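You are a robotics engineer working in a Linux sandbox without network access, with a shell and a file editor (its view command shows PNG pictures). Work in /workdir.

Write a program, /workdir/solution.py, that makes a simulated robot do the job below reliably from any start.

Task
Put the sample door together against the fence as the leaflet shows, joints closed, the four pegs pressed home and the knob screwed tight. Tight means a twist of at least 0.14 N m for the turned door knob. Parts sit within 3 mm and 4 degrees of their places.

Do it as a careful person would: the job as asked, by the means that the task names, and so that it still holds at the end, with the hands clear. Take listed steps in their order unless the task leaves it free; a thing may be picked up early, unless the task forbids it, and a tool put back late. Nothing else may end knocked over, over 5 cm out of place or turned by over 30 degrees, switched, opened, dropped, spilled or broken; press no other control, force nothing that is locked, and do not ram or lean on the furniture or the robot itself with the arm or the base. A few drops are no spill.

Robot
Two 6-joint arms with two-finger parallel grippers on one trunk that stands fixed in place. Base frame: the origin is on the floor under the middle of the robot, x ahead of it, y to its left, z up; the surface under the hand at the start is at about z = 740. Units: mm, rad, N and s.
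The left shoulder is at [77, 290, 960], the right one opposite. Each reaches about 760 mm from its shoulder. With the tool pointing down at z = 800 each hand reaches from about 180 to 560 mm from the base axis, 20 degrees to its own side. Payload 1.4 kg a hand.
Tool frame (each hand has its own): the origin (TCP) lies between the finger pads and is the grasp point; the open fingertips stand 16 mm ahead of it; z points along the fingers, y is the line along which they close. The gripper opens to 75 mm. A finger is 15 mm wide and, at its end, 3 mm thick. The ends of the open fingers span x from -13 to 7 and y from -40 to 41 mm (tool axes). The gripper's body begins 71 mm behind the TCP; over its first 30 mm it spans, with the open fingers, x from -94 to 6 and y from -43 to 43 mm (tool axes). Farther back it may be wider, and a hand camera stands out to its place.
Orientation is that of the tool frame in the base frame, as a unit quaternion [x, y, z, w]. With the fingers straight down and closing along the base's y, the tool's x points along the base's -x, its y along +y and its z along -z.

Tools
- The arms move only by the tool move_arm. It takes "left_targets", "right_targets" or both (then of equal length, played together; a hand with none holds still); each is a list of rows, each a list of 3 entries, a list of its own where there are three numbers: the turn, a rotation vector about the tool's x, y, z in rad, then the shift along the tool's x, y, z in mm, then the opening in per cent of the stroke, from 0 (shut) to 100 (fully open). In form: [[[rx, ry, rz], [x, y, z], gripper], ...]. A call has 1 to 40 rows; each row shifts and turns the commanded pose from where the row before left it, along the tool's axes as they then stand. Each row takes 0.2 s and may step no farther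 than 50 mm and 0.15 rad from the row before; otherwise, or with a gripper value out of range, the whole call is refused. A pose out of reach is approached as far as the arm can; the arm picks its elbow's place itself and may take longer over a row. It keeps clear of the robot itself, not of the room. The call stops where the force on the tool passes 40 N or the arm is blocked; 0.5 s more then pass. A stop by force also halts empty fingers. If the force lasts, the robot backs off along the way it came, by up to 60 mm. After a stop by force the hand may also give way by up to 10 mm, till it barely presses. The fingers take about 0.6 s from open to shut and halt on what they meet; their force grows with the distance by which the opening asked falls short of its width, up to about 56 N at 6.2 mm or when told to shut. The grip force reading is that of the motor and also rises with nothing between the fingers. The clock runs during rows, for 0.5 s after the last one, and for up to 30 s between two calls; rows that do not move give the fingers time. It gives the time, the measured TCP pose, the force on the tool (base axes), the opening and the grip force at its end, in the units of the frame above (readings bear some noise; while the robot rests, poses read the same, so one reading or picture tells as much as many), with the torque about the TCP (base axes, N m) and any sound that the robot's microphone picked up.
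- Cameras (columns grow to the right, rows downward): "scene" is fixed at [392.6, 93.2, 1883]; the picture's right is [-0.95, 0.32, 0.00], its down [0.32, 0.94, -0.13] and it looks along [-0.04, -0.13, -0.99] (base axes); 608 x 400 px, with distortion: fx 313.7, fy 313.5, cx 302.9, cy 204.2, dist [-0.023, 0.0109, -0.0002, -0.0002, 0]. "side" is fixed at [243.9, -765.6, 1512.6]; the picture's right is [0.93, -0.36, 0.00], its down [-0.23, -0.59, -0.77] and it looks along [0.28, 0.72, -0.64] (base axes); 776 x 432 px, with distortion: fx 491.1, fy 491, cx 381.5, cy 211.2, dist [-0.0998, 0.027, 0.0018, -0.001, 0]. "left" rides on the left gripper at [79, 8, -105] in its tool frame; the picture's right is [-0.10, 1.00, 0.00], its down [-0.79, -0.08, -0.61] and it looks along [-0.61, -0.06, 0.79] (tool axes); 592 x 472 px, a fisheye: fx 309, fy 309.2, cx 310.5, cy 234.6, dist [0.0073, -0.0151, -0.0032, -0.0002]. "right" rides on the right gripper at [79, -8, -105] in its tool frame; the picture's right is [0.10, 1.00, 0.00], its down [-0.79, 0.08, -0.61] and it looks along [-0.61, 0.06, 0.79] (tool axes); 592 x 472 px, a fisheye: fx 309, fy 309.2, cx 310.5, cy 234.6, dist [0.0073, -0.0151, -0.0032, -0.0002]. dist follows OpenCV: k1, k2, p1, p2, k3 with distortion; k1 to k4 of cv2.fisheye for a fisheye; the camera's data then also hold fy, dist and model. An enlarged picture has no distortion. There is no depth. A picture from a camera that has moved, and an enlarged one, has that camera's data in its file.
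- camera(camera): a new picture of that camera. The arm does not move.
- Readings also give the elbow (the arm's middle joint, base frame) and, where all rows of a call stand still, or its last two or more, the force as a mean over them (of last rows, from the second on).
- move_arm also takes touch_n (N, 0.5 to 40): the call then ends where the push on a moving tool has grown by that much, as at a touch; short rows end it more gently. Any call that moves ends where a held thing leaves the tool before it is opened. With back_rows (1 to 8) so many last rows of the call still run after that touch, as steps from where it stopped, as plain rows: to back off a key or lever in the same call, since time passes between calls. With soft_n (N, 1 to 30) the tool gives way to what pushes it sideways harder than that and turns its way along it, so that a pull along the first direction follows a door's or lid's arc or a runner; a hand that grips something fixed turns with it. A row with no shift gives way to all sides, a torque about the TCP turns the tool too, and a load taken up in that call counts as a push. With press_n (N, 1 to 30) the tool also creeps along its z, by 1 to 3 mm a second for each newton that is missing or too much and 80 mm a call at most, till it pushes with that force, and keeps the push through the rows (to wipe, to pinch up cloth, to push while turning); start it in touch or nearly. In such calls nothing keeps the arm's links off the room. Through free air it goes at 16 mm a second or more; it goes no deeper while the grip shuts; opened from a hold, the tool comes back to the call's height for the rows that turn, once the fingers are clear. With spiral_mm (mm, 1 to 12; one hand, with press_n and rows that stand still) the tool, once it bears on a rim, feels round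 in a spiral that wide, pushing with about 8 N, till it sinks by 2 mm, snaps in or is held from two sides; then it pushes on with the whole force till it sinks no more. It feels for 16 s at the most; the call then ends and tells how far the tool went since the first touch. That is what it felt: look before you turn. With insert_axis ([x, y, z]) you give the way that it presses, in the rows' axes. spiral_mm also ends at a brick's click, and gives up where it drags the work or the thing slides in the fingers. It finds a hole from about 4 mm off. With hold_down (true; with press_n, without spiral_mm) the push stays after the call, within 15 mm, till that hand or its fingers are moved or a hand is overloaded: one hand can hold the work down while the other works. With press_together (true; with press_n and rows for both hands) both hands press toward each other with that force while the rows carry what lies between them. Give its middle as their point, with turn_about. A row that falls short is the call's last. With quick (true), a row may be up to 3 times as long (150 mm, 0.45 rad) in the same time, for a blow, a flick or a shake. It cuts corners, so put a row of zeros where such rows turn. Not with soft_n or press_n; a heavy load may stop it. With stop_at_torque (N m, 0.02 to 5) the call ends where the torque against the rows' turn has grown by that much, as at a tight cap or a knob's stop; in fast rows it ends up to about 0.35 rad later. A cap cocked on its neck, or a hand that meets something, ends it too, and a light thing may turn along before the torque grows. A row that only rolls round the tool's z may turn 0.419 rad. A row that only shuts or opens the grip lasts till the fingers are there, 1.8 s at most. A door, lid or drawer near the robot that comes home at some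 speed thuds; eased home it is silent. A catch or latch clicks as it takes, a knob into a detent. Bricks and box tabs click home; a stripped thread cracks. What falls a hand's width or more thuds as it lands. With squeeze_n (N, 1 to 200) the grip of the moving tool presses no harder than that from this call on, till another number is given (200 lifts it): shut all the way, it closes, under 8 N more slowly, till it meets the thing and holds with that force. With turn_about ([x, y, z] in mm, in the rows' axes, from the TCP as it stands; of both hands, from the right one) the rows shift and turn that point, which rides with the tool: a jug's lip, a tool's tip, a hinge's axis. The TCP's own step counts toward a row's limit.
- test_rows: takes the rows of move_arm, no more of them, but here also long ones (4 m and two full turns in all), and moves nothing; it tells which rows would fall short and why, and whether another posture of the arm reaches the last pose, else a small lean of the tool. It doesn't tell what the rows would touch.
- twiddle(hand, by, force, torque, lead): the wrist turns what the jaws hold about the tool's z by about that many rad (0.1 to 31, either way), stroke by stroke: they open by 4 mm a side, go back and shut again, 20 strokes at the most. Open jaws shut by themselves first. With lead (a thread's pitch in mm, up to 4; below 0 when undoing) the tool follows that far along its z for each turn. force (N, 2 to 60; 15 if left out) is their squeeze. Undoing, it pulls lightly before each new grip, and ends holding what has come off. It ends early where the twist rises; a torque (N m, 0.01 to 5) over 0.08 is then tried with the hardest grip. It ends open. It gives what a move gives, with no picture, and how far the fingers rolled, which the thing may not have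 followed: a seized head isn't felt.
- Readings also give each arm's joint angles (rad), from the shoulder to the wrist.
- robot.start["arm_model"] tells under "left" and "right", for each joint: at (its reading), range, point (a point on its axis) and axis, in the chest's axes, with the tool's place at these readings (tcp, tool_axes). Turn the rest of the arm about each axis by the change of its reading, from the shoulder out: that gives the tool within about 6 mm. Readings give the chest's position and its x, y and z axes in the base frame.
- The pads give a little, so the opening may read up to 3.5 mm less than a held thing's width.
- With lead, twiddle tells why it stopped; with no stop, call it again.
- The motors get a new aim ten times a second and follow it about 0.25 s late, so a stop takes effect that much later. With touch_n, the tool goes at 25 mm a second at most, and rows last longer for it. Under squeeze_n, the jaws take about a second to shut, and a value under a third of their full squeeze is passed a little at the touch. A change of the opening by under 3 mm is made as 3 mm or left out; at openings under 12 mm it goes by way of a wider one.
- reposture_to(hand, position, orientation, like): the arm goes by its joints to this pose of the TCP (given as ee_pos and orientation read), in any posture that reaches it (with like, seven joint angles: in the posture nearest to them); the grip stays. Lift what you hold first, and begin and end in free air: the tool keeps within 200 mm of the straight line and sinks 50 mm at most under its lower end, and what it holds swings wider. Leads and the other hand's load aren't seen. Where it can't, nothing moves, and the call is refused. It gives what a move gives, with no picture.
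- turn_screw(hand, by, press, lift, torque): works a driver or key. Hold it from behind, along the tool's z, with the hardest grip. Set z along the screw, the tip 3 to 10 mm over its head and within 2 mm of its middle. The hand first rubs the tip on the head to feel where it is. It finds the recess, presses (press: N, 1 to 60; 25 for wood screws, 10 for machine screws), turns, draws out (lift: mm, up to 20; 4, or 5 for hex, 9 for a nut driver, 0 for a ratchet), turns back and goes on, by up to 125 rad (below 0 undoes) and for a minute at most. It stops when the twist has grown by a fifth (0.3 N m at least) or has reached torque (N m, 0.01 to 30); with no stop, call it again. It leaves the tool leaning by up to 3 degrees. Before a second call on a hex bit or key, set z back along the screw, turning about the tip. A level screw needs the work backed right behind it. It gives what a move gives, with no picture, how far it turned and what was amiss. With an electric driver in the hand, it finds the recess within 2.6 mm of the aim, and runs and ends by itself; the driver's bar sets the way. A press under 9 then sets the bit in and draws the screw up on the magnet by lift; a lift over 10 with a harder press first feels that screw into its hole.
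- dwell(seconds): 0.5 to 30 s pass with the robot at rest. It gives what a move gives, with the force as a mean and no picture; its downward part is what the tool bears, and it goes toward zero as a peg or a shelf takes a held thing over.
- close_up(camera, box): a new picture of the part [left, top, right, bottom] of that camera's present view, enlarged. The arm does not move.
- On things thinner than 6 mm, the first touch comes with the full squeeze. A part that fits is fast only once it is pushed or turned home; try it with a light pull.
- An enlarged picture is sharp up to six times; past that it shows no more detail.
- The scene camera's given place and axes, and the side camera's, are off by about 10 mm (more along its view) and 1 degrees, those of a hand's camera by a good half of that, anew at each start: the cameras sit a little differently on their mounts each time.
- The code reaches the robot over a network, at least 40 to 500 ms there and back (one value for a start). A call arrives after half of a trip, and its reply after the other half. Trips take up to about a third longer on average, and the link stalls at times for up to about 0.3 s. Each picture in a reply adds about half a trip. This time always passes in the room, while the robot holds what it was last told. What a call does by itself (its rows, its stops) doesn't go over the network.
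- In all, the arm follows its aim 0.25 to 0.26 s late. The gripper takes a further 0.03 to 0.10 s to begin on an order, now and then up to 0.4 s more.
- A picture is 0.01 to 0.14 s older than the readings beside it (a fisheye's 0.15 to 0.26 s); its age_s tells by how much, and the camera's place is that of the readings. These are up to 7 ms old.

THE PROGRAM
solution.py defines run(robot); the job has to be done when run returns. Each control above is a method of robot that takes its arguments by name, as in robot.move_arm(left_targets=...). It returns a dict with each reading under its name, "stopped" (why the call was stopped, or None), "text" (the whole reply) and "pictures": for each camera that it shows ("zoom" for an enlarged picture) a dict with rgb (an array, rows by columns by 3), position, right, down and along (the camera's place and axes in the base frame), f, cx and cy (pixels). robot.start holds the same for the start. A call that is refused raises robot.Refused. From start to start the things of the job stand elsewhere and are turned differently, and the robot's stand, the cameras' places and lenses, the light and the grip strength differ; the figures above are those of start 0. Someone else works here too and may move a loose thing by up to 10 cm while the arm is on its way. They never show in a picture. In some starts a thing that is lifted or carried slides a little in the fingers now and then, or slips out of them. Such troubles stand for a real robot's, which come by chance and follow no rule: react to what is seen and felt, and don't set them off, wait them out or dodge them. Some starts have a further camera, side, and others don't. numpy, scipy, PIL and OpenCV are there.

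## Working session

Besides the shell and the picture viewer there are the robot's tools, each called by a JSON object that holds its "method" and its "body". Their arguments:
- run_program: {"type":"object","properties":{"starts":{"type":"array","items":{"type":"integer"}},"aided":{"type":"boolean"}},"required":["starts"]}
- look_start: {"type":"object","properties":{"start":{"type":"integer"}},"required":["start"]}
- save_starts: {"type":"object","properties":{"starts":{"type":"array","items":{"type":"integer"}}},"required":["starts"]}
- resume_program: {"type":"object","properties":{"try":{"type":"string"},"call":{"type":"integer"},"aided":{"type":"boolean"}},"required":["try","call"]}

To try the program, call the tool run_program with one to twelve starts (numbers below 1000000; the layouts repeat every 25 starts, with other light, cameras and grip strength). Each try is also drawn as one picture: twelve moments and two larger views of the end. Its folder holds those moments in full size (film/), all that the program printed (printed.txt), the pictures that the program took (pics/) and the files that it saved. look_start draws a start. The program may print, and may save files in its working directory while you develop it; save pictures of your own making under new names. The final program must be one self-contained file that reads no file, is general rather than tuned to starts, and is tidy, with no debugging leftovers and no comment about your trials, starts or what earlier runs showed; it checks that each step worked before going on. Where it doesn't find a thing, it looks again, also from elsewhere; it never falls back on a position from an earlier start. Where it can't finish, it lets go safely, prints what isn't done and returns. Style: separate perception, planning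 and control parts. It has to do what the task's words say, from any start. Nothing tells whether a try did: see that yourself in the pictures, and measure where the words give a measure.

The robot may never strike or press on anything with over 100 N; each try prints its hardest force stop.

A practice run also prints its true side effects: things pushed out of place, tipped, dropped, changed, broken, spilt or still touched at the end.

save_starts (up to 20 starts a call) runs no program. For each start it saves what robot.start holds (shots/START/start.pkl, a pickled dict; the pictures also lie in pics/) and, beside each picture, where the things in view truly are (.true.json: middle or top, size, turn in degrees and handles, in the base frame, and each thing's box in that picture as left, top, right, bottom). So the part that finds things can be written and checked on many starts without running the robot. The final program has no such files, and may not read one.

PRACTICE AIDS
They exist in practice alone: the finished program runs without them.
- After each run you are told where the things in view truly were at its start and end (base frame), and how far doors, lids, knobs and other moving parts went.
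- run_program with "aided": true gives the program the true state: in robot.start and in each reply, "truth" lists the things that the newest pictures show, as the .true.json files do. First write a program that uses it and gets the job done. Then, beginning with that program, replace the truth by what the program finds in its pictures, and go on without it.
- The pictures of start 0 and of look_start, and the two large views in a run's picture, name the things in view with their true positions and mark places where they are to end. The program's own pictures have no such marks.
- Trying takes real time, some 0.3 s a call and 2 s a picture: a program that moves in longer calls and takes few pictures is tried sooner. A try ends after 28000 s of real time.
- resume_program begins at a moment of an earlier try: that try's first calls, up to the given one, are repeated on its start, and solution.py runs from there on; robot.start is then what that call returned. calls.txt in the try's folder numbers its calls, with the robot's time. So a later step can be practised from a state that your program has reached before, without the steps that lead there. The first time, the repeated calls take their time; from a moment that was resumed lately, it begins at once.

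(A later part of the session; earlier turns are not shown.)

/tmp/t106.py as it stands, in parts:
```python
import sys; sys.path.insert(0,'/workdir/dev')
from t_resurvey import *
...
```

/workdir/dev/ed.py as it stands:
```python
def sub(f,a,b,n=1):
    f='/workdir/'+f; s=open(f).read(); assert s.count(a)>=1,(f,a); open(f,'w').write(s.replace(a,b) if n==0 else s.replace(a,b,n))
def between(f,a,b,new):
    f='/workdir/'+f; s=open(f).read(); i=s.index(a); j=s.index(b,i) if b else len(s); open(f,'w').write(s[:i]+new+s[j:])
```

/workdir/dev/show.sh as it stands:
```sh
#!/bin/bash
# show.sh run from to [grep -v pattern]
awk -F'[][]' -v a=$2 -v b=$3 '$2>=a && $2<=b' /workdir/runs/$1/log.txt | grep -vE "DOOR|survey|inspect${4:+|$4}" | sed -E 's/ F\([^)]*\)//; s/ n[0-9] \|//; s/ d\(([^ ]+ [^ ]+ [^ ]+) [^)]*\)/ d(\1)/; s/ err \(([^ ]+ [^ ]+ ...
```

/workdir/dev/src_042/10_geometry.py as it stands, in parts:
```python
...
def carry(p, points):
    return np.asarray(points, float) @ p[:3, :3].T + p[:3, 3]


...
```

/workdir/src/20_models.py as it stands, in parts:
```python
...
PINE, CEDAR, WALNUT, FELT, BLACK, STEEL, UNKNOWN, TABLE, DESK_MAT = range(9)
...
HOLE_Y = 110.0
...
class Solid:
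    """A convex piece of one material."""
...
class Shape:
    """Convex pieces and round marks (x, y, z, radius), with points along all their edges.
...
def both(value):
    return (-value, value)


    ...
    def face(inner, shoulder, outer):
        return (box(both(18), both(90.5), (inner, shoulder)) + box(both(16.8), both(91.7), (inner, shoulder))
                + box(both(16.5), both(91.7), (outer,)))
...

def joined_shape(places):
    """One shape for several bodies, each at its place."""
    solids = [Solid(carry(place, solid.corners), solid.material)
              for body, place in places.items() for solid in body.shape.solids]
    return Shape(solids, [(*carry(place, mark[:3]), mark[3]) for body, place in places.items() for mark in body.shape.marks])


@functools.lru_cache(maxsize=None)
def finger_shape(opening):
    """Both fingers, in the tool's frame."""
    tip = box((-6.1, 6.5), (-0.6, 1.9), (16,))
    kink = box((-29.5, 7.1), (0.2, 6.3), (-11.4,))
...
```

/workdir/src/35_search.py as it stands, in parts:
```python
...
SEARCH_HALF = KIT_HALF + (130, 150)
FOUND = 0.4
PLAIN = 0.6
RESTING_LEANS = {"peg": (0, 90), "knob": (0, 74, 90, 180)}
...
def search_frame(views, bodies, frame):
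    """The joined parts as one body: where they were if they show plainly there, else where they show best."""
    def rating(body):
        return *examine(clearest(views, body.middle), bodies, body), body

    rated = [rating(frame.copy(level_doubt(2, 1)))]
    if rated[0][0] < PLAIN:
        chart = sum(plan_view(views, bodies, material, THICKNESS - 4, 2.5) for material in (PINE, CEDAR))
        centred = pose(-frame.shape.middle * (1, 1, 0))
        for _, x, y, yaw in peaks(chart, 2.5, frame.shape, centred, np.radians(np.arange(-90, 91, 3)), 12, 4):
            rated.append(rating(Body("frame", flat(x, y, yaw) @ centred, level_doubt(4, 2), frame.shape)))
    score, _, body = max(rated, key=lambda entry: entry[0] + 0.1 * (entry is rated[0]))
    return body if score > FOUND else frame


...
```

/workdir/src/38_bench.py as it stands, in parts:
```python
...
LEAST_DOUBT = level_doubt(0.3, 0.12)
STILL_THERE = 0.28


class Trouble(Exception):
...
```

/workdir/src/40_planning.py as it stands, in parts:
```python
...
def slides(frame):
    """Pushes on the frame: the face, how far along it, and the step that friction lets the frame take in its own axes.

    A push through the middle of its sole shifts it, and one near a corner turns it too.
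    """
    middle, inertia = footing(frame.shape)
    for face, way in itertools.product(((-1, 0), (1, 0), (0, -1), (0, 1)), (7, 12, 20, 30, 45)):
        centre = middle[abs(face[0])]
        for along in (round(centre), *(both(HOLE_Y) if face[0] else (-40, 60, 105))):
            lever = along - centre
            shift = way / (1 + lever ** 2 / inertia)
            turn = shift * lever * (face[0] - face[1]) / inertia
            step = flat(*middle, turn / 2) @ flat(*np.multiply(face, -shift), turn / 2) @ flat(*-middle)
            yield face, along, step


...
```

```bash
cd /workdir; W=190 dev/show.sh 046_start106 290 900 'line|settle|dip|swing' | head -130
```

```text
[291] look TROUBLE the kit doesn't show as expected in the left camera
[293] look TROUBLE the kit doesn't show as expected in the left camera
[300] look #71 l (-40.6 293.9 82.3 -49.3 8.2) sh 0.76/549 d(-0.2 0.2 1.3) board (-42.3 291.3 61.6 39.7 4.9) 0.61/421 T(0.8 -1.5 -1.5 40 5)
[302] look #72 l (-41.5 301.1 71.2 0.5 12.6) sh 0.88/779 d(0.2 -0.4 0) board (-39.1 298.4 50.8 89.4 0.5) 0.51/419 T(0 -1 -0.8 90 0)
[305] look #73 l (-41.6 302 26.9 1.1 13.1) sh 0.95/392 d(0 -0.3 -0.1) board (-38.9 299.6 6.6 90.1 0.3) 0.51/417 T(0 -1.1 -0.6 90 0)
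[308] look #74 l (-40.1 302.7 24.9 1.2 13.3) sh 0.95/370 d(0 0.2 0) board (-37.4 300.3 4.7 90.2 0.5) 0.49/416 T(-0.5 -0.8 -0.7 90 0)
[313] look #75 l (-38.9 303.2 69.8 1.2 13.2) sh 0.75/1149 d(0.4 -0.3 0.1) board (-39.4 300.7 0 90.1 0) 0.50/437 T(-0.6 -1.2 0 90 0)
[322] slide (-55.7 -101.5 0 43.8 0) (0, -1) -40 (4.1 35.5 0 -13.3 0)
[324] look #76 r (11.9 -232.2 69.1 43.3 10.2) sh 0.59/2525 d(0.2 2 0.2) frame (-56.3 -102.5 0 43.8 0) 0.64/1159 T(0.4 1.1 0 44) LOW tongu(-120 -294)0.36/280
[333] look #77 r (-35.8 -215.7 67.9 30.9 10.6) sh 0.63/2540 d(0.6 -0.4 -0.7) frame (-75.4 -74.9 0 33.8 0) 0.45/1216 T(3.3 -1.4 0 34)
[333] slide (-75.4 -74.9 0 33.8 0) (-1, 0) 110 (13.7 6.8 0 -8.8 0)
[337] look #78 l (-204 -28.6 68.8 -145.4 15.3) sh 0.65/636 d(0.7 0.2 -0.1) frame (-78.1 -75.8 0 33.1 0) 0.42/218 T(5.2 0.7 0 34)
[346] look #79 l (-196.4 -2.4 68.6 -155 15.8) sh 0.58/429 d(0.2 0 -0.1) frame (-66.4 -65.2 0 28 0) 0.40/167 T(2.5 1.6 0 29)
[346] slide (-66.4 -65.2 0 28 0) (0, -1) -40 (0.1 5.6 0 -2.1 0)
[349] look #80 r (-35.9 -214.1 68.4 27.2 9.7) sh 0.51/2577 d(-0.3 0.2 0.1) frame (-65.9 -63.9 0 28 0) 0.22/1223 T(2 0.3 0 29) LOW frame(-66 -64)0.22/1223
[360] slide (-65.9 -63.9 -0.1 28 0) (-1, 0) 110 (5.3 3 0 -3.5 0)
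[363] look #81 l (-194.8 -6.2 70.2 -151.4 15.8) sh 0.59/501 d(0 -0.2 0.1) frame (-65.1 -64.3 -0.1 28.6 0) 0.45/177 T(1.8 -0.3 0 29)
[371] look #82 l (-183.2 1.9 66.9 -155.4 16.1) sh 0.53/443 d(-0.1 -0.2 -0.1) frame (-59.8 -60.9 -0.1 26.5 0) 0.50/181 T(1.6 0 0 26)
[371] slide (-59.8 -60.9 -0.1 26.5 0) (0, -1) -40 (0.3 9.5 0 -3.5 0)
[374] look #83 r (-31 -210.9 72.3 25.7 10.4) sh 0.53/2576 d(-0.3 -0.1 0) frame (-60.3 -60.3 -0.1 25.9 0) 0.23/1212 T(1.5 0.4 0 26) LOW frame(-60 -60)0.23/1212
[385] slide (-60.3 -60.3 -0.1 25.9 0) (0, -1) 51 (0 44.9 0 0.1 0)
[387] look #84 r (44.4 -171.1 65.7 24.9 19.3) sh 0.46/1696 d(0 -0.1 -0.3) frame (-56.8 -63.5 -0.1 28 0) 0.24/951 T(-0.1 -0.1 0 26) LOW frame(-57 -63)0.24/951
[398] slide (-56.8 -63.5 -0.1 28 0) (0, -1) -40 (0.3 9.5 0 -3.5 0)
[400] look #85 r (-23.3 -212.5 69.4 27.3 10.4) sh 0.51/2528 d(0.5 0.2 0.2) frame (-56.7 -63.4 -0.1 28.3 0) 0.21/1183 T(0.1 -0.6 0.1 26) LOW frame(-57 -63)0.21/1183
[411] slide (-56.7 -63.4 -0.2 28.3 0) (0, -1) -40 (0.8 15.9 0 -5.9 0)
[413] look #86 r (-26.6 -209.6 68.5 27.2 9.8) sh 0.50/2515 d(0 0.2 0) frame (-62.6 -66.6 -0.2 28.1 0) 0.19/1165 T(5.8 2.8 0.2 26) LOW frame(-63 -67)0.19/1165
[424] slide (-62.6 -66.6 -0.4 28.1 0) (0, -1) -40 (0.3 9.5 0 -3.5 0)
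[426] look #87 r (-28.6 -214.7 69.9 27.6 10.4) sh 0.52/2489 d(0 0.1 0) frame (-63 -66.7 -0.4 28.3 0) 0.21/1117 T(6.3 2.6 0.4 26) LOW frame(-63 -67)0.21/1117
[433] release grooved stile 0 left
[433] fetch board right grip (2.5 1.5 19.9 -90 10) open 57 final False
[435] look #88 r (-7.4 -35.8 67.9 -57 9.7) sh 0.53/2036 d(-0.6 -0.1 -0.3) board (-8 -34.9 0 33.7 0) 0.50/454 T(-0.1 -2.5 0 34 0) LOW board(-60 -65)0.01/363
[438] look #89 r (-8.5 -34.4 43.2 -56.5 10.1) sh 0.52/1840 d(-0.3 -0.5 0.2) board (-7.6 -35.3 0 33.7 0) 0.52/468 T(-0.5 -2 0 34 0) LOW board(-60 -65)0.02/359
[447] pick TROUBLE the right hand is held back by [  2.   1. -16.] mm
[455] release board 0 left
[455] fetch grooved stile left grip (0 4 20.1 -90 30) open 54 final False
[457] look #90 l (39.5 -3.8 68.4 -63.1 29.7) sh 0.63/2194 d(0 2.4 -0.7) grooved (42.2 -9.5 0 26.4 0) 0.98/167 T(-0.2 -1.5 0 26 0)
[460] look #91 l (41.7 -5.5 41.6 -63.5 30.1) sh 0.66/2016 d(0.3 0.6 -0.2) grooved (42.3 -9.7 0 26.4 0) 1.00/187 T(-0.3 -1.3 0 26 0)
[463] look #92 l (41.4 -6.3 20.4 -63.6 30.2) sh 0.62/1330 d(0.2 0.2 0.2) grooved (42.6 -9.2 0.2 26.5 0.1) 1.00/150 T(-0.6 -1.8 -0.2 26 0) LOW rail(9 -156)0.32/189
[463] pick grooved stile opening 37.7 force 50.0
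[468] look #93 l (41.7 -5.5 66.1 -63.6 30.3) sh 0.57/2321 d(-0.3 1 -0.8) grooved (40.1 -6.9 -0.1 26.5 0) 0.95/182 T(-1.1 -2.1 0.1 26 0) LOW rail(7 -153)0.12/242
[475] fetch board right grip (2.5 23.5 19.9 90 10) open 57 final False
[478] look #94 r (-17.2 -17.1 68.5 123.2 10) sh 0.62/1295 d(0.4 2.5 -0.6) board (-9.9 -34.7 0 33.7 0) 0.44/404 T(-1.2 0.3 0 34 0)
[481] look #95 r (-19.1 -14.7 40.7 123.8 10.1) sh 0.64/1072 d(-0.4 0.5 -0.1) board (-10 -34.6 0 33.8 0) 0.45/404 T(-1.1 0.2 0 34 0)
[490] pick TROUBLE the right hand is held back by [ -1.   0. -16.] mm
[498] fetch board right grip (2.5 0 19 90 0) open 57 final False
[501] look #96 r (-7.7 -31.7 66.5 123 0.6) sh 0.64/1464 d(-1 1.6 -0.5) board (-10.3 -34.5 0 33.9 0) 0.45/465 T(-0.8 0.1 0 34 0)
[504] look #97 r (-8.1 -33.1 41 124.1 0.1) sh 0.65/1195 d(-0.1 0.3 -0.2) board (-10.3 -34.5 0 33.9 0) 0.45/432 T(-0.8 0.1 0 34 0)
[513] pick TROUBLE the right hand is held back by [ -0.   1. -15.] mm
[521] fetch board right grip (2.5 0 19 90 0) open 57 final False
[524] look #98 r (-2.9 -35.9 65.2 123.3 0.3) sh 0.67/1459 d(-0.1 0.3 -0.2) board (-10.3 -34.5 0 33.9 0) 0.49/465 T(-0.8 0.1 0 34 0)
[527] look #99 r (-7.7 -34.9 42.1 123.5 0.1) sh 0.65/1211 d(0.1 0 0.2) board (-10.3 -34.5 0 33.9 0) 0.46/433 T(-0.8 0.1 0 34 0)
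[536] pick TROUBLE the right hand is held back by [ -0.   1. -16.] mm
[544] fetch board right grip (2.5 2.9 20.3 -90 20) open 57 final False
[546] look #100 r (-10.7 -30.2 70 -56.5 19.1) sh 0.60/2055 d(0.1 0.5 0.1) board (-10 -33.7 0 33.8 0) 0.53/446 T(-1 -0.7 0 34 0)
[549] look #101 r (-8.6 -30.8 41.9 -56.3 19.8) sh 0.63/1694 d(0 -0.2 -0.2) board (-10.4 -33.1 0 33.8 0) 0.50/459 T(-0.7 -1.3 0 34 0)
[558] pick TROUBLE the right hand is held back by [ -0.   1. -15.] mm
[566] fetch board right grip (2.5 0 19 90 0) open 57 final False
[569] look #102 r (-8.2 -29.1 64.3 123.5 0.5) sh 0.63/1456 d(-0.8 1.5 -0.6) board (-10.3 -34.3 0 34 0) 0.47/464 T(-0.8 -0.1 0 34 0)
[572] look #103 r (-10.4 -31.2 40.2 124.5 0.3) sh 0.66/1202 d(-0.9 1.6 0) board (-10.3 -34.3 0 34 0) 0.48/434 T(-0.8 -0.1 0 34 0)
[581] pick TROUBLE the right hand is held back by [  0.  -1. -15.] mm
[589] fetch board right grip (2.5 0 19 90 0) open 57 final False
[592] look #104 r (-6.2 -39.7 64.9 123.1 0.2) sh 0.68/1435 d(0.3 -0.6 -0.4) board (-10.3 -34.6 0 34 0) 0.51/464 T(-0.8 0.2 0 34 0)
[595] look #105 r (-9.2 -34.1 38.6 123.7 0.4) sh 0.66/1196 d(-0.4 0.1 -0.3) board (-10.2 -34.5 0 34 0) 0.50/426 T(-0.9 0.1 0 34 0)
[604] pick TROUBLE the right hand is held back by [  1.   0. -15.] mm
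[612] fetch board right grip (2.5 0 19 90 0) open 57 final False
[615] look #106 r (-5.8 -34 67 123 0.6) sh 0.65/1507 d(0 0.1 0.2) board (-10.1 -34.5 0 34 0) 0.47/465 T(-1 0.1 0 34 0)
[618] look #107 r (-6.6 -33.9 41.9 124.1 0.3) sh 0.66/1211 d(-0.1 0.3 0) board (-10.1 -34.5 0 34 0) 0.49/433 T(-0.9 0.1 0 34 0)
[627] pick TROUBLE the right hand is held back by [ -1.   1. -15.] mm
[635] fetch board right grip (2.5 0 19 90 0) open 57 final False
[638] look #108 r (-3.2 -33.1 65.9 123.1 0.5) sh 0.65/1503 d(-0.2 0.2 -0.4) board (-10.2 -34.5 0 33.9 0) 0.49/465 T(-0.8 0.1 0 34 0)
[641] look #109 r (-6.1 -35.4 42 123.6 0.1) sh 0.66/1215 d(-0.1 -0.1 -0.1) board (-10.2 -34.5 0 34 0) 0.50/428 T(-0.9 0.1 0 34 0)
[650] pick TROUBLE the right hand is held back by [ -1.   2. -15.] mm
[658] fetch board right grip (2.5 0 19 90 0) open 57 final False
[661] look #110 r (-9.2 -34.7 67.4 123.1 0.2) sh 0.66/1454 d(-0.2 0.7 -0.1) board (-10.2 -34.6 0 34.2 0) 0.50/467 T(-0.8 0.2 0 34 0)
[664] look #111 r (-8.6 -34.6 39.5 124.1 0.3) sh 0.66/1205 d(0.1 0 -0.1) board (-10.2 -34.6 0 34.1 0) 0.48/426 T(-0.9 0.2 0 34 0)
[673] pick TROUBLE the right hand is held back by [  1.   1. -15.] mm
```

```bash
cd /workdir; cat dev/mont.py; python3 - <<'EOF'
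import cv2,numpy as np
ims=[cv2.resize(cv2.imread(f'/workdir/runs/046_start106/v{n:03d}.jpg'),None,fx=.56,fy=.56,interpolation=cv2.INTER_AREA) for n in (76,77,80,83,84,88)]
cv2.imwrite('/tmp/m.jpg',np.vstack([np.hstack(ims[:3]),np.hstack(ims[3:])]))
EOF
W=200 dev/show.sh 046_start106 324 346 'look|slide' | head -40
```

```text
import sys,cv2,numpy as np
out=sys.argv[1]; cols=int(sys.argv[2]); ims=[cv2.imread(f) for f in sys.argv[3:]]
H=max(i.shape[0] for i in ims);W=max(i.shape[1] for i in ims)
rows=-(-len(ims)//cols); M=np.zeros((rows*H,cols*W,3),np.uint8)
for k,i in enumerate(ims):
    y,x=k//cols*H,k%cols*W; M[y:y+i.shape[0],x:x+i.shape[1]]=i
    cv2.putText(M,sys.argv[3+k].split('/')[-1][:-4],(x+3,y+14),0,0.5,(0,255,255),1)
cv2.imwrite(out,M)
[326] line (12.3 -232.9 21.3 43.8 10) e(-0.7 -1 -0.7)
[327] line (-6.9 -222.6 21.3 39.7 10) e(-7.3 5 -1.4)
[328] line (-21.2 -219.5 20.6 36.5 10) e(-6.2 1.6 -3.2) f(-0 1 0)
[329] line (-39.7 -214.7 19.3 32.1 10) e(-3.3 0.6 -2.3) f(-1 1 0)
[330] line (-45.6 -212.5 19.2 30.5 10) e(-3.3 0.8 -2.6) f(-1 2 0)
[331] line (-39.1 -218.4 25.8 30.5 10.4) e(-2.6 -2.7 -2.5)
[332] line (-36.5 -215.8 67.9 30.8 10.4) e(-0.1 -0.4 -0.7)
[334] swing r (-277.2 -464 230.1 -59.7 1.2) e(-2 -0.8 0)
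[336] swing l (-209.2 -32 68.2 -146.2 16) e(-4.5 -3.2 -0.7)
[339] line (-211.3 -31.3 21.7 -146.9 16) e(-3.1 0.6 -0.8)
[341] settle 2x left (-1.2 0.8 -1 0.3 -0.2 0.2)
[342] line (-198.2 -14.6 21.7 -150.9 16) e(4.5 2.4 0.5)
[343] line (-190.8 0 21.9 -154.9 16) e(-0.2 1.3 0.1) f(1 0 0)
[344] line (-196 -3.9 25.8 -155.1 15.7) e(1.3 -2.1 1.8)
[345] line (-197.2 -1.8 68.2 -155 15.9) e(-0.6 0.6 -0.5)
```

View /tmp/m.jpg

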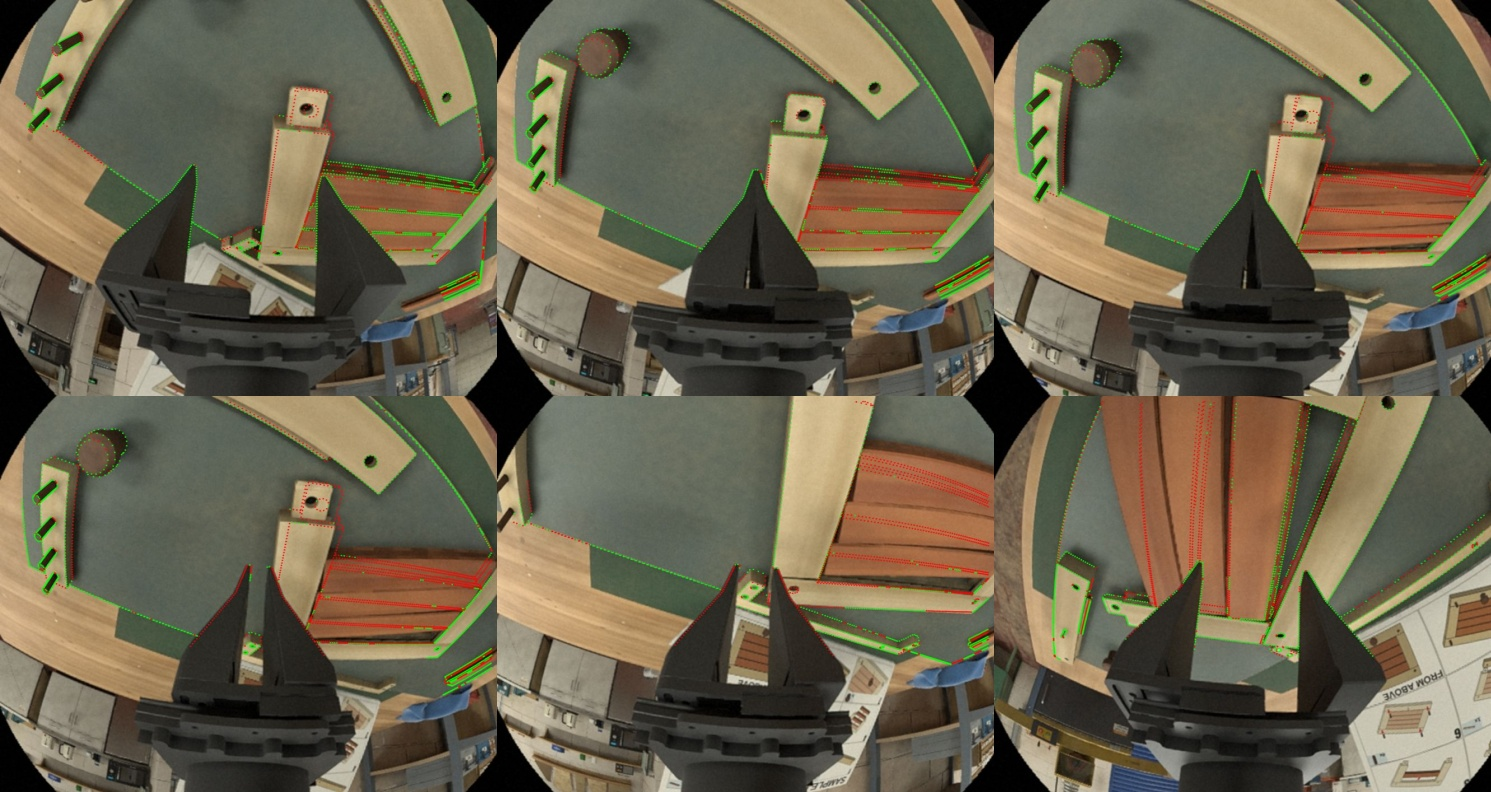

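```bash
cd /workdir && cat > /tmp/e5.py <<'EOF'
import sys; sys.path.insert(0,'/workdir/dev')
from ed import *
between('src/20_models.py','def joined_shape','@functools.lru_cache','''def joined_shape(places):
    """One shape for several bodies, each at its place. The boards lie loose in it, so their edges don't count."""
    solids = [Solid(carry(place, solid.corners), solid.material)
              for body, place in places.items() for solid in body.shape.solids]
    marks = [(*carry(place, mark[:3]), mark[3]) for body, place in places.items() for mark in body.shape.marks]
    shape = Shape([solid for solid in solids if solid.material != CEDAR], marks)
    shape.solids = solids
    return shape


''')
sub('src/40_planning.py','''    A push through the middle of its sole shifts it, and one near a corner turns it too.
    """''','''    A push through the middle of its sole shifts it, and one off the middle turns it too. Those from behind stay
    between the rails, so that the boards come along.
    """''')
sub('src/40_planning.py','''(round(centre), *(both(HOLE_Y) if face[0] else (-40, 60, 105))):''','''(round(centre), *{-1: both(45), 0: (-40, 60, 105), 1: both(HOLE_Y)}[face[0]]):''')
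EOF
python3 /tmp/e5.py; grep -n "def standing_out" -A22 src/30_vision.py; python3 /tmp/t106.py | tail -n +3 | cut -c1-200;  python3 dev/t_resurvey.py $(ls runs | grep ^042) | cut -c1-130
```

```text
232:def standing_out(view, bodies, body):
233-    """By how much more a body's colour shows on it than round it, from 0 to 1; None if it is out of sight."""
234-    points, inside, around = surroundings(view, bodies, body, 7, 1500)
235-    if inside.sum() < 12:
236-        return None
237-    belief = sample(view.belief[body.shape.solids[0].material], view.pixels(points))
238-    return float(max(0.0, belief[inside].mean() - belief[around].sum() / max(around.sum(), 1)))
239-
240-
241-def expected_tone(bodies, eye, rays):
242-    """The tone, distance and material that rays should meet."""
243-    reach, owner, material, normal = cast(bodies, eye, rays)
244-    light = 0.5 + 0.5 * np.clip(normal[:, 2], 0, 1)
245-    for index in np.unique(owner[material <= CEDAR]):
246-        chosen = np.flatnonzero(owner == index)
247-        spots = eye + rays[chosen] * reach[chosen, None] + 0.4 * normal[chosen]
248-        covered = depth_in(bodies[index], spots[None] + np.array([[[0, 0, 4]], [[0, 0, 8.5]]])).max(axis=0) > 0
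249-        light[chosen[covered]] = 0.25
250-    tone = LIT_TONES[material]
251-    tone[:, 0] += np.log(light)
252-    return tone, reach, material
253-
254-
0.01(1.6 -0.5 -0.1 -0.5 0.0)
0.49(-54.8 -103.7 0.0 44.5 0.0)
0.19(-83.7 -131.9 0.0 44.0 0.0)
0.12(-22.1 -137.2 -0.0 44.1 0.0)
0.24(-58.8 -99.4 0.0 43.9 0.0)
[('grooved stile', '(25.0 -25.2 -0.0 44.5 0.0)'), ('peg', '(4.8 -375.2 2.0 0.0 0.0)'), ('peg', '(43.1 -375.2 2.0 -0.0 0.0)'), ('peg', '(81.1 -375.1 2.0 0.0 0.0)'), ('peg', '(119.1 -375.0 2.0 0.0 0.0)'
clearing the board out of the way
[('board', '(-114.2 17.3 18.0 -0.5 0.0)')]
bringing the frame back to the fence
shove (0, -1) -40 0.0 (-78.4 -74.7 -0.0 33.6 0.0) right (-37.4 -210.7 21.7 33.6 20.0)
shove (-1, 0) 45 0.0 (-48.4 -48.2 -0.0 26.2 0.0) left (-94.2 -20.6 21.7 26.2 25.0)
shove (0, -1) -40 0.0 (-61.6 -13.3 -0.0 15.2 0.0) right (-65.2 -154.8 21.4 15.2 10.0)
shove (1, 0) -110.0 0.0 (-87.1 -5.5 -0.0 4.2 0.0) right (57.0 -105.2 21.3 4.2 35.0)
shove (-1, 0) 45 0.0 (-61.2 0.6 -0.0 -0.7 0.0) left (-89.5 46.0 21.7 -0.7 20.0)
shove (-1, 0) 0 0.0 (-21.0 -1.0 0.0 0.0 0.0) left (-50.0 -1.0 21.7 -0.0 25.0)
shove (-1, 0) 0 8.0 (0.0 -1.0 0.0 0.0 0.0) left (-29.3 -1.0 21.5 -0.0 32.0)
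1.2818472385406494 laying board 4
[('peg', '(4.8 -375.2 2.0 0.0 0.0)'), ('peg', '(43.1 -375.2 2.0 -0.0 0.0)'), ('peg', '(81.1 -375.1 2.0 0.0 0.0)'), ('peg', '(119.1 -375.0 2.0 0.0 0.0)'), ('tongued stile', '(-118.6 -294.9 0.0 0.1 0.0)
042_start401 @807 built 13>13 ['0.68(-1.4 0.2 0.0 0.1 0.0)'] [] 2s
042_start402 @868 built 13>13 ['0.78(0.9 0.4 0.0 0.2 0.0)'] [] 2s
042_start407 @728 built 13>13 ['0.81(0.5 -0.3 -0.0 0.2 0.0)'] [] 2s
042_start409 @745 built 13>13 ['0.83(0.5 0.1 0.0 -0.0 0.0)'] [] 1s
042_start410 @670 built 13>13 ['0.77(0.8 0.3 0.0 -0.0 0.0)'] [] 2s
042_start412 @354 built 7>7 ['0.57(-1.6 -0.2 -0.0 -0.1 0.0)', '0.60(-2.1 -0.2 0.0 -0.1 0.0)', '0.30(-39.8 -0.2 0.0 -0.0 0.0)', '0.
042_start412 @630 built 10>10 ['0.63(-2.2 -0.2 -0.0 -0.3 0.0)'] ['peggone(-64.1 -110.4 2.9 -0.0 0.0)'] 13s
042_start412 @945 built 13>13 ['0.65(-2.4 0.4 -0.0 0.3 0.0)'] [] 2s
042_start414 @671 built 13>13 ['0.64(-1.4 -0.8 0.0 -0.0 0.0)'] [] 2s
042_start415 @194 built 4>4 ['0.41(0.5 0.3 -0.0 -0.1 0.0)', '0.41(0.5 0.3 0.0 -0.1 0.0)', '0.19(-39.8 0.3 0.0 -0.1 0.0)', '0.31(13
042_start415 @842 built 13>13 ['0.76(-1.0 -0.3 0.0 -0.0 0.0)'] [] 2s
042_start417 @646 built 12>12 ['0.47(-6.7 2.8 -0.0 -1.7 0.0)', '0.51(-7.3 2.9 0.0 -1.9 0.0)', '0.28(14.9 2.2 0.0 -1.6 0.0)', '0.21
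042_start417 @754 built 13>13 ['0.65(-1.3 -0.1 0.0 0.2 0.0)'] [] 2s
042_start419 @819 built 13>13 ['0.73(-1.5 0.4 0.0 0.3 0.0)'] ['knobmoved(3.0 -6.3 -0.0 -0.0 -0.0 0.3)'] 2s
042_start420 @663 built 13>13 ['0.69(-1.1 -0.7 -0.0 0.0 0.0)'] [] 2s
042_start421 @765 built 13>13 ['0.54(-1.1 0.8 0.0 0.1 0.0)', '0.53(-1.1 0.9 0.0 0.1 0.0)', '0.26(27.7 1.5 0.0 -0.1 0.0)', '0.57(-1
```

```bash
cd /workdir && sed -n 205,231p src/30_vision.py; grep -n "surroundings\|standing_out" src/*.py
```

```text
    depth = np.linalg.norm(carry(body.pose, body.shape.points[nearest]) - eye, axis=1)
    points = np.where(around[:, None], eye + unit(points - eye) * depth[:, None], points)
    return points, (owner == index) & (material == own), around


def pixel_doubt(view, points, pivot, covariance):
    slopes = view.slopes(points) @ motion(points, pivot)
    return float(np.sqrt(np.median(np.einsum("nik,kl,nil->n", slopes, covariance, slopes))))


def place_body(view, bodies, body):
    """Roughly the pose in which the picture shows a doubtful body's colour."""
    covariance = body.covariance
    corners = carry(body.pose, body.shape.points)
    corners = corners[view.shows(view.pixels(corners))]
    doubt = pixel_doubt(view, corners, body.pose[:3, 3], covariance) if len(corners) > 10 else 0
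    if doubt < 2:
        return body.pose
    points, inside, around = surroundings(view, bodies, body, float(np.clip(1.5 * doubt, 6, 25)))
    if inside.sum() <= 20:
        return body.pose
    chosen = thinned([inside, around], 350)
    belief = view.belief[body.shape.solids[0].material]
    return nudge(body.pose, best_step(view, points[chosen], [1 - belief, belief], inside[chosen].astype(int),
                                      body.pose[:3, 3], covariance, 1))


src/30_vision.py:193:def surroundings(view, bodies, body, border, count=2500):
src/30_vision.py:223:    points, inside, around = surroundings(view, bodies, body, float(np.clip(1.5 * doubt, 6, 25)))
src/30_vision.py:232:def standing_out(view, bodies, body):
src/30_vision.py:234:    points, inside, around = surroundings(view, bodies, body, 7, 1500)
src/30_vision.py:431:    points, inside, around = surroundings(view, bodies, bodies[0], 22, 9000)
src/35_search.py:163:    return fit.shares[body] * math.sqrt(standing_out(view, everything, body) or 0.0), fit.evidence[body]
src/38_bench.py:140:            elif (standing_out(view, rest + [part], part) or 0) > 0.4:
```

```bash
cd /workdir && cat > /tmp/e6.py <<'EOF'
import sys; sys.path.insert(0,'/workdir/dev')
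from ed import *
sub('src/38_bench.py','STILL_THERE = 0.28\n','')
sub('src/35_search.py','FOUND = 0.4\n','STILL_THERE = 0.28\nFOUND = 0.4\n')
sub('src/35_search.py','return body if score > FOUND else frame','return body if score > STILL_THERE else frame')
EOF
python3 /tmp/e6.py
```

```text
(no output)
```

{"method": "resume_program", "body": {"try": "037_start106", "call": 290, "aided": true}}

```text
start 106: the program ran to its end; ended at 1157 s after 336 calls; force stops 0; side effects: none; picture: runs/047_start106/film.png
truly, at the start (base frame, mm): tongued stile middle [344.0, -325.0, 771.0], turned 90.0 degrees; tenoned rail middle [500.0, -235.0, 766.0], turned -90.0 degrees; tenoned rail middle [500.0, -310.0, 766.0], turned -90.0 degrees; tongued board middle [354.0, 177.0, 766.0], turned -96.0 degrees; tongued board middle [424.0, 275.0, 766.0], turned -90.0 degrees; tongued board middle [498.0, 275.0, 766.0], turned -90.0 degrees; tongued board middle [572.0, 275.0, 766.0], turned -90.0 degrees; walnut peg middle [465.0, -405.0, 776.0], turned 0.0 degrees; walnut peg middle [503.0, -405.0, 776.0], turned 0.0 degrees; walnut peg middle [541.0, -405.0, 776.0], turned 0.0 degrees; walnut peg middle [579.0, -405.0, 776.0], turned 0.0 degrees; turned door knob middle [422.0, -364.0, 771.0], turned -117.0 degrees; sample door kit board middle [460.0, -30.0, 755.0], turned -90.0 degrees; grooved stile middle [572.0, -30.0, 766.0], turned -90.0 degrees
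truly, at the end (base frame, mm): tongued stile middle [344.0, -325.0, 771.0], turned 90.0 degrees; tenoned rail middle [319.0, 34.0, 766.0], turned 143.0 degrees; tenoned rail middle [491.0, -208.0, 772.0], turned -91.0 degrees; tongued board middle [472.0, -35.0, 766.0], turned -66.0 degrees; tongued board middle [431.0, -32.0, 766.0], turned -66.0 degrees; tongued board middle [396.0, -43.0, 766.0], turned -66.0 degrees; tongued board middle [420.0, 273.0, 766.0], turned 0.0 degrees; walnut peg middle [465.0, -405.0, 776.0], turned 0.0 degrees; walnut peg middle [503.0, -405.0, 776.0], turned 0.0 degrees; walnut peg middle [541.0, -405.0, 776.0], turned 0.0 degrees; walnut peg middle [579.0, -405.0, 776.0], turned 0.0 degrees; turned door knob middle [422.0, -364.0, 771.0], turned -116.0 degrees
the kit doesn't show as expected in the left camera
While bringing the frame back to the fence: the frame isn't where it was.
While clearing the rail out of the way: the right hand is held back by [  1.   1. -14.] mm.
While clearing the rail out of the way: the right hand is held back by [ -1.   0. -14.] mm.
While clearing the rail out of the way: the right hand is held back by [  0.   0. -14.] mm.
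While clearing the rail out of the way: the right hand is held back by [ -2.  -1. -14.] mm.
While clearing the rail out of the way: the right hand is held back by [ -2.  -1. -14.] mm.
While clearing the rail out of the way: the right hand is held back by [ -1.   1. -13.] mm.
While clearing the rail out of the way: the right hand is held back by [-10.  -2.  -4.] mm.
While clearing the grooved stile out of the way: no hand can take the grooved stile.
While clearing the grooved stile out of the way: no hand can take the grooved stile.
While clearing the grooved stile out of the way: no hand can take the grooved stile.
While clearing the grooved stile out of the way: no hand can take the grooved stile.
While clearing the grooved stile out of the way: no hand can take the grooved stile.
While clearing the grooved stile out of the way: no hand can take the grooved stile.
While clearing the grooved stile out of the way: no hand can take the grooved stile.
While clearing the grooved stile out of the way: no hand can take the grooved stile.
While clearing the grooved stile out of the way: no hand can take the grooved stile.
Not done: clearing the grooved stile out of the way and the steps after it.
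real 1074 s, cpu 141 s, looks 110
```

```bash
cd /workdir; W=170 dev/show.sh 047_start106 320 900 'line|settle|dip|swing' | head -70
```

```text
[321] slide (-55.9 -100.7 0 43.8 0) (0, -1) -40 (3.6 37.2 0 -10.9 0)
[323] look #76 r (15 -234.5 69.5 43 20) sh 0.68/1770 d(0.6 0.7 -0.4) frame (-56.2 -106.6 0 45.2 0) 0.69/482 T(2.2 3.2 0 44)
[325] look #77 r (16.6 -233.4 69.3 45.4 20.3) sh 0.68/1706 d(-0.1 0.9 -0.1) frame (-56.3 -106.7 0 45.2 0) 0.71/492 T(2.4 3.2 0 44)
[336] look #78 r (-37.4 -214.5 67.3 35.4 20.3) sh 0.73/1784 d(-0.5 -0.7 -0.4) frame (-72.2 -73.8 0 34.1 0) 0.76/496 T(1.5 -1.9 0 34)
[336] slide (-72.2 -73.8 0 34.1 0) (-1, 0) 45 (26.3 4.2 0 -4.9 0)
[338] look #79 r (-129.1 -59 64.7 34.3 24.6) sh 0.67/2090 d(-0.5 -0.3 -1.3) frame (-70.2 -72.9 0 33.1 0) 0.73/696 T(-1.7 -1.2 0 34)
[349] look #80 r (-102.8 -36 68.2 27 24.9) sh 0.60/2070 d(-0.2 -0.4 -0.1) frame (-54.3 -60.5 0 28.9 0) 0.41/677 T(5.2 2.3 0 27)
[349] slide (-54.3 -60.5 0 28.9 0) (0, -1) -40 (0.7 16.6 0 -4.9 0)
[351] look #81 r (-19.4 -201.3 69.1 29.1 10.4) sh 0.71/1666 d(0.7 0.5 0) frame (-55.3 -61.1 0 29.1 0) 0.60/436 T(6.4 2.7 0 27)
[362] look #82 r (-39.6 -191.1 67.8 24.2 11) sh 0.70/1670 d(0.1 -0.3 -0.4) frame (-51.1 -47.2 0 23.4 0) 0.45/410 T(2.3 -1.3 0 25)
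[362] slide (-51.1 -47.2 0 23.4 0) (0, -1) -40 (3.6 37.2 0 -10.9 0)
[364] look #83 r (-31.2 -190.9 69.6 23.6 10.6) sh 0.72/1586 d(0 0.6 0.4) frame (-49.9 -47.1 0 22.8 0) 0.51/405 T(0.7 -0.3 0 25)
[373] look #84 r (-69.8 -157.7 67.9 11.6 11.6) sh 0.63/1751 d(-0.1 -0.5 -0.4) frame (-58.2 -17.5 0 6.6 0) 0.17/430 T(24.9 1.7 0 9) LOW frame(-58 -17)0.17/430
[373] slide (-58.2 -17.5 0 6.6 0) (0, -1) -40 (0.7 16.6 0 -4.9 0)
[375] look #85 r (-80.6 -162.2 67.5 6.9 10.1) sh 0.66/1757 d(0.8 0.3 -0.2) frame (-54.5 -17.3 0 6.4 0) 0.21/403 T(21.2 1.8 0 9) LOW frame(-54 -17)0.21/403
[382] release grooved stile 0 left
[382] release rail 0 left
[382] fetch rail right grip (-1.5 0 19.9 0 10) open 54 final False
[384] look #86 r (-0.9 -128 70.6 5.4 10.2) sh 0.55/2407 d(0.2 0 -0.2) rail (-2.5 -123.4 0 6.1 0) 0.82/183 T(0.5 -0.6 0 6 0) LOW board(15 -10)0.36/446 board(-52 -17)0.06/6
[389] look #87 r (-5.1 -126.1 37.8 6 9.8) sh 0.55/1655 d(0.4 -0.5 0) rail (-2.5 -123.4 0.1 6.1 0) 0.81/223 T(0.5 -0.6 -0.1 6 0) LOW board(15 -10)0.37/371 board(-51 -17)0.
[398] pick TROUBLE the right hand is held back by [  1.   1. -14.] mm
[406] release board 0 left
[406] fetch rail right grip (-1.5 0 19.9 0 10) open 54 final False
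[408] look #88 r (-4.6 -124.3 64 5.7 9.8) sh 0.73/1731 d(-0.1 1.3 -0.4) rail (-2.5 -123.1 0.1 6.1 0) 0.86/213 T(0.5 0.1 -0.1 6 0) LOW board(15 -9)0.34/440
[411] look #89 r (-2.4 -124.6 44 6 10.1) sh 0.70/1465 d(0.2 -0.7 0.1) rail (-2.4 -123.1 0.1 6.1 0) 0.81/216 T(0.4 0.1 -0.1 6 0) LOW board(15 -9)0.36/417
[420] pick TROUBLE the right hand is held back by [ -1.   0. -14.] mm
[428] fetch rail right grip (-1.5 0 19.9 0 10) open 54 final False
[430] look #90 r (-4.5 -128 68.7 5.5 10) sh 0.74/1807 d(0.1 0.1 -0.1) rail (-2.4 -123.3 0.1 6.2 0) 0.84/209 T(0.4 0.3 -0.1 6 0) LOW board(16 -8)0.36/445
[433] look #91 r (-3.9 -124.5 40.5 6 10) sh 0.70/1373 d(0.2 -0.3 -0.1) rail (-2.3 -123.3 0.1 6.1 0) 0.82/220 T(0.4 0.3 -0.1 6 0) LOW board(16 -8)0.35/409
[442] pick TROUBLE the right hand is held back by [  0.   0. -14.] mm
[450] fetch rail right grip (-1.5 0 19.9 0 10) open 54 final False
[452] look #92 r (-3.9 -125 67.3 5.8 9.8) sh 0.72/1772 d(0.1 0.4 -0.2) rail (-2.4 -123.2 0.1 6.1 0) 0.84/206 T(0.4 0.2 -0.1 6 0) LOW board(16 -8)0.35/449
[455] look #93 r (-3 -124.5 42.7 5.8 10.1) sh 0.70/1427 d(0.1 -0.6 0.1) rail (-2.3 -123.2 0.1 6.1 0) 0.83/214 T(0.3 0.2 -0.1 6 0) LOW board(16 -8)0.37/416
[464] pick TROUBLE the right hand is held back by [ -2.  -1. -14.] mm
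[472] fetch rail right grip (-1.5 0 19.9 0 10) open 54 final False
[474] look #94 r (-2.4 -126.8 66.8 5.8 9.8) sh 0.72/1776 d(0 0.4 -0.3) rail (-2.4 -123.2 0.1 6.2 0) 0.85/208 T(0.4 0.2 -0.1 6 0) LOW board(17 -7)0.36/451
[477] look #95 r (-2.1 -124.3 41.4 5.7 9.8) sh 0.70/1426 d(0.3 -0.4 0.2) rail (-2.3 -123.1 0.1 6.2 0) 0.81/211 T(0.4 0.1 -0.1 6 0) LOW board(17 -7)0.37/413
[486] pick TROUBLE the right hand is held back by [ -2.  -1. -14.] mm
[494] fetch rail right grip (-1.5 0 19.9 0 10) open 54 final False
[496] look #96 r (-5.5 -127.7 67.2 5.5 9.8) sh 0.73/1798 d(-0.2 0.4 -0.3) rail (-2.3 -123.2 0.1 6.2 0) 0.83/214 T(0.4 0.2 -0.1 6 0) LOW board(18 -6)0.37/447
[499] look #97 r (-3 -124.9 40.5 5.8 9.8) sh 0.70/1402 d(0.4 -0.6 0.2) rail (-2.3 -123.2 0.1 6.2 0) 0.82/213 T(0.3 0.2 -0.1 6 0) LOW board(18 -6)0.36/411
[508] pick TROUBLE the right hand is held back by [ -1.   1. -13.] mm
[516] fetch rail right grip (-1.5 0 19.9 0 10) open 54 final False
[518] look #98 r (-2.4 -124.8 68.5 5.9 9.7) sh 0.73/1806 d(-0.1 0.6 -0.1) rail (-2.3 -123 0.1 6.2 0) 0.85/210 T(0.3 0 -0.1 6 0) LOW board(18 -4)0.36/458
[521] look #99 r (-3.5 -124.7 40.8 5.9 10.2) sh 0.70/1396 d(0.3 -0.2 0) rail (-2.3 -123.1 0.1 6.2 0) 0.81/219 T(0.3 0.1 -0.1 6 0) LOW board(18 -4)0.37/417
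[527] look #100 r (-3.6 -125.1 19.9 6.3 9.9) sh 0.62/826 d(0.3 -0.8 0) rail (-1.3 -124.8 0.1 7.2 0.3) 0.77/182 T(0.4 -0.2 -0.1 7 0) LOW board(18 -3)0.33/338
[527] pick rail opening 37.4 force 50.2
[530] look #101 r (-12.8 -129.3 65.9 6.3 7.1) sh 0.40/1401 d(0.2 1 -0.7) rail (-11.9 -129.6 45.8 7.2 2.8) 0.75/162 T(0.5 -0.6 -0.8 7 3) LOW groov(81 -2)0.02/347 board(12 
[533] look #102 r (14.6 -181.6 66.6 -1 8.4) sh 0.52/1589 d(-0.3 -0.8 0) rail (15.9 -182.1 46.5 -0.1 1.9) 0.73/183 T(0.9 -0.1 -0.5 0 2) LOW groov(81 -2)0.02/417
[537] look #103 r (18.6 -179.5 33.5 -0.9 9.6) sh 0.47/1173 d(0.2 -0.4 0.5) rail (20.4 -179.6 13.4 -0.2 0.3) 0.77/181 T(0.7 -0.4 -0.3 0 0) LOW groov(81 -2)0.05/319
[546] look #104 r (20.9 -179 26.4 -0.4 10.2) sh 0.49/1076 d(0.6 0.3 0.9) rail (24 -178.9 5.7 -0.2 4.4) 0.75/169 T(-0.3 -0.1 0.3 0 5) LOW groov(81 -2)0.10/286
[558] look #105 r (20.6 -180.3 64.5 -0.6 6) sh 0.50/1585 d(-0.3 -0.3 -1.7) rail (21.9 -180.4 44 -0.4 0.9) 0.74/168 T(0.2 -0.6 0 0 1) LOW groov(81 -2)0.02/418
[560] look #106 r (16.6 -181.8 67.9 -0.6 4.9) sh 0.50/1617 d(0.2 -0.2 -0.2) rail (17.5 -182 47.5 -0.4 0.6) 0.75/169 T(0.5 -0.1 -0.5 0 0) LOW groov(81 -2)0.03/423
[562] look #107 r (15.2 -182.7 66.5 -0.6 3.9) sh 0.49/1610 d(0.6 -0.2 0.5) rail (15.7 -183 46.1 -0.3 1.3) 0.76/169 T(1.1 -0.2 -0.1 0 1) LOW groov(81 -2)0.01/414
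[568] look #108 r (20.5 -180.3 34 -0.4 5.1) sh 0.47/1177 d(-0.1 -0.3 0.3) rail (21.5 -180.3 13.6 -0.1 0.3) 0.79/169 T(0.6 -0.7 0.4 0 1) LOW groov(81 -2)0.07/310
[577] look #109 r (22.4 -179.6 27 -0.4 6.3) sh 0.47/1085 d(0.3 0.5 0.5) rail (24.8 -179.3 5.7 -0.2 4.1) 0.81/127 T(-0.2 -0.6 0.3 0 5) LOW groov(81 -2)0.05/283
[589] look #110 r (29.5 -178.2 66.1 -0.7 5.8) sh 0.46/1819 d(0.2 0.2 -0.8) rail (29.8 -177.2 4.8 0.2 0) 0.35/200 T(1.2 -0.8 1.2 -1 5) LOW groov(81 -2)0.03/399 rail(30 -17
[594] release grooved stile 0 left
[594] fetch grooved stile None
[598] fetch grooved stile None
[602] fetch grooved stile None
[606] fetch grooved stile None
[610] fetch grooved stile None
[614] fetch grooved stile None
[618] fetch grooved stile None
[622] fetch grooved stile None
[626] fetch grooved stile None
```

```bash
cd /workdir && python3 - <<'EOF'
import cv2,numpy as np
ims=[cv2.resize(cv2.imread(f'/workdir/runs/047_start106/v{n:03d}.jpg'),None,fx=.5,fy=.5,interpolation=cv2.INTER_AREA) for n in (79,80,82,84,86)]
z=cv2.imread(sorted(__import__('glob').glob('/workdir/runs/047_start106/pics/*zoom.png'))[-2]); z=cv2.resize(z,ims[0].shape[1::-1],interpolation=cv2.INTER_AREA); ims.append(z)
cv2.imwrite('/tmp/m.jpg',np.vstack([np.hstack(ims[:3]),np.hstack(ims[3:])]))
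EOF
grep -h DOOR runs/047_start106/log.txt | head -3 | cut -c1-600
```

```text
(no output)
```

View /tmp/m.jpg

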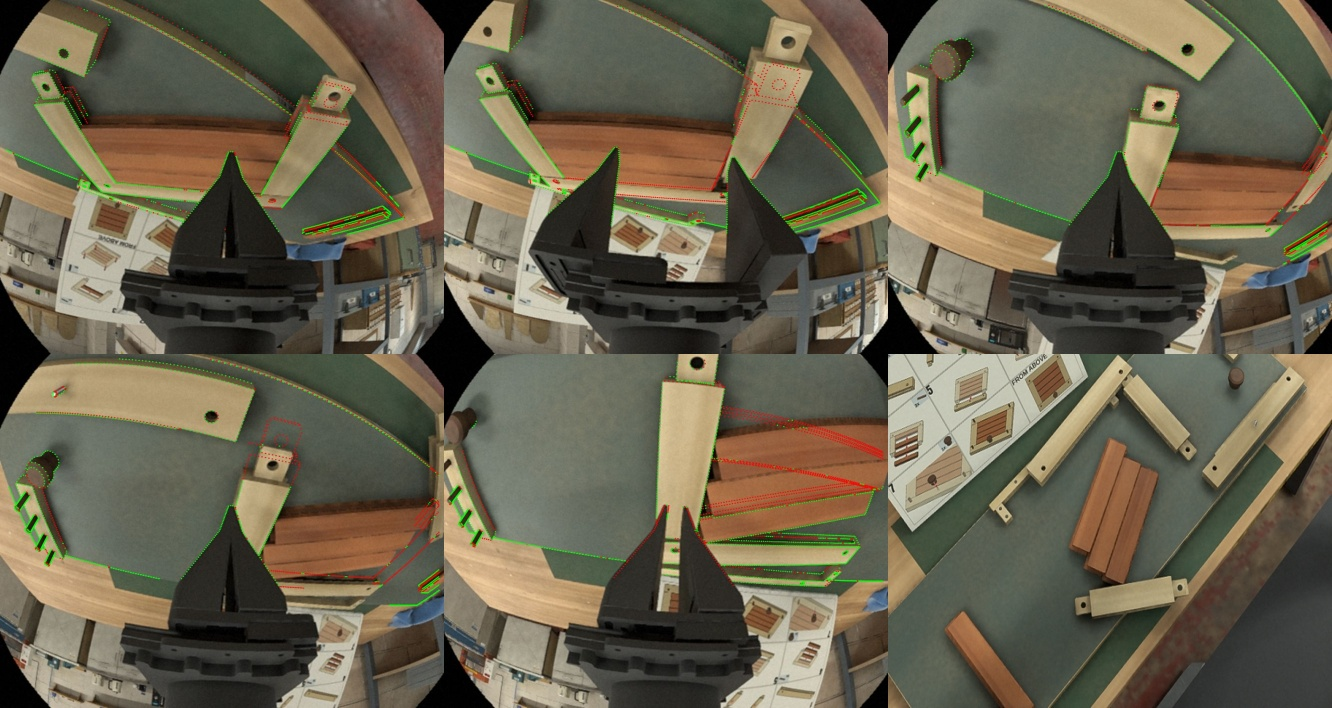

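```bash
cd /workdir && cat dev/jumps.py | head -30; python3 dev/jumps.py 2>&1 | cut -c1-200 | tail -30
```

```text
import re,sys,glob,numpy as np
for d in sorted(sum((glob.glob(f'/workdir/runs/{p}_start*') for p in sys.argv[1:]),[])):
    known=None; out=[]
    for l in open(d+'/log.txt'):
        n=l.split(']')[0][1:]
        if '] survey' in l and known is None:
            known=[(k,np.array([float(x) for x in s.split()])) for k,s in re.findall(r'(\w+)\(([^)]*)\)',l)]
        m=re.search(r'\] inspect (\w+)(?: stile)? \(([^)]*)\)',l)
        if m and known:
            p=np.array([float(x) for x in m[2].split()]); k=m[1][:7]
            if abs(p[1])>150 or k in('knob',):
                c=[q for kk,q in known if kk==k]
                if c:
                    q=min(c,key=lambda q:np.linalg.norm(q[:2]-p[:2]))
                    if np.linalg.norm(q[:2]-p[:2])>15: out.append(f'[{n}]{k}{p[[0,1,3]].round()}<-{q[[0,1,3]].round()}')
        if 'TROUBLE' in l and ("isn't where" in l or 'gone' in l or "doesn't show" in l) and '] pick' not in l: out.append(f'[{n}]'+l.split('TROUBLE')[1].strip()[:30])
    print(d[-12:],' '.join(out[:7]))
```

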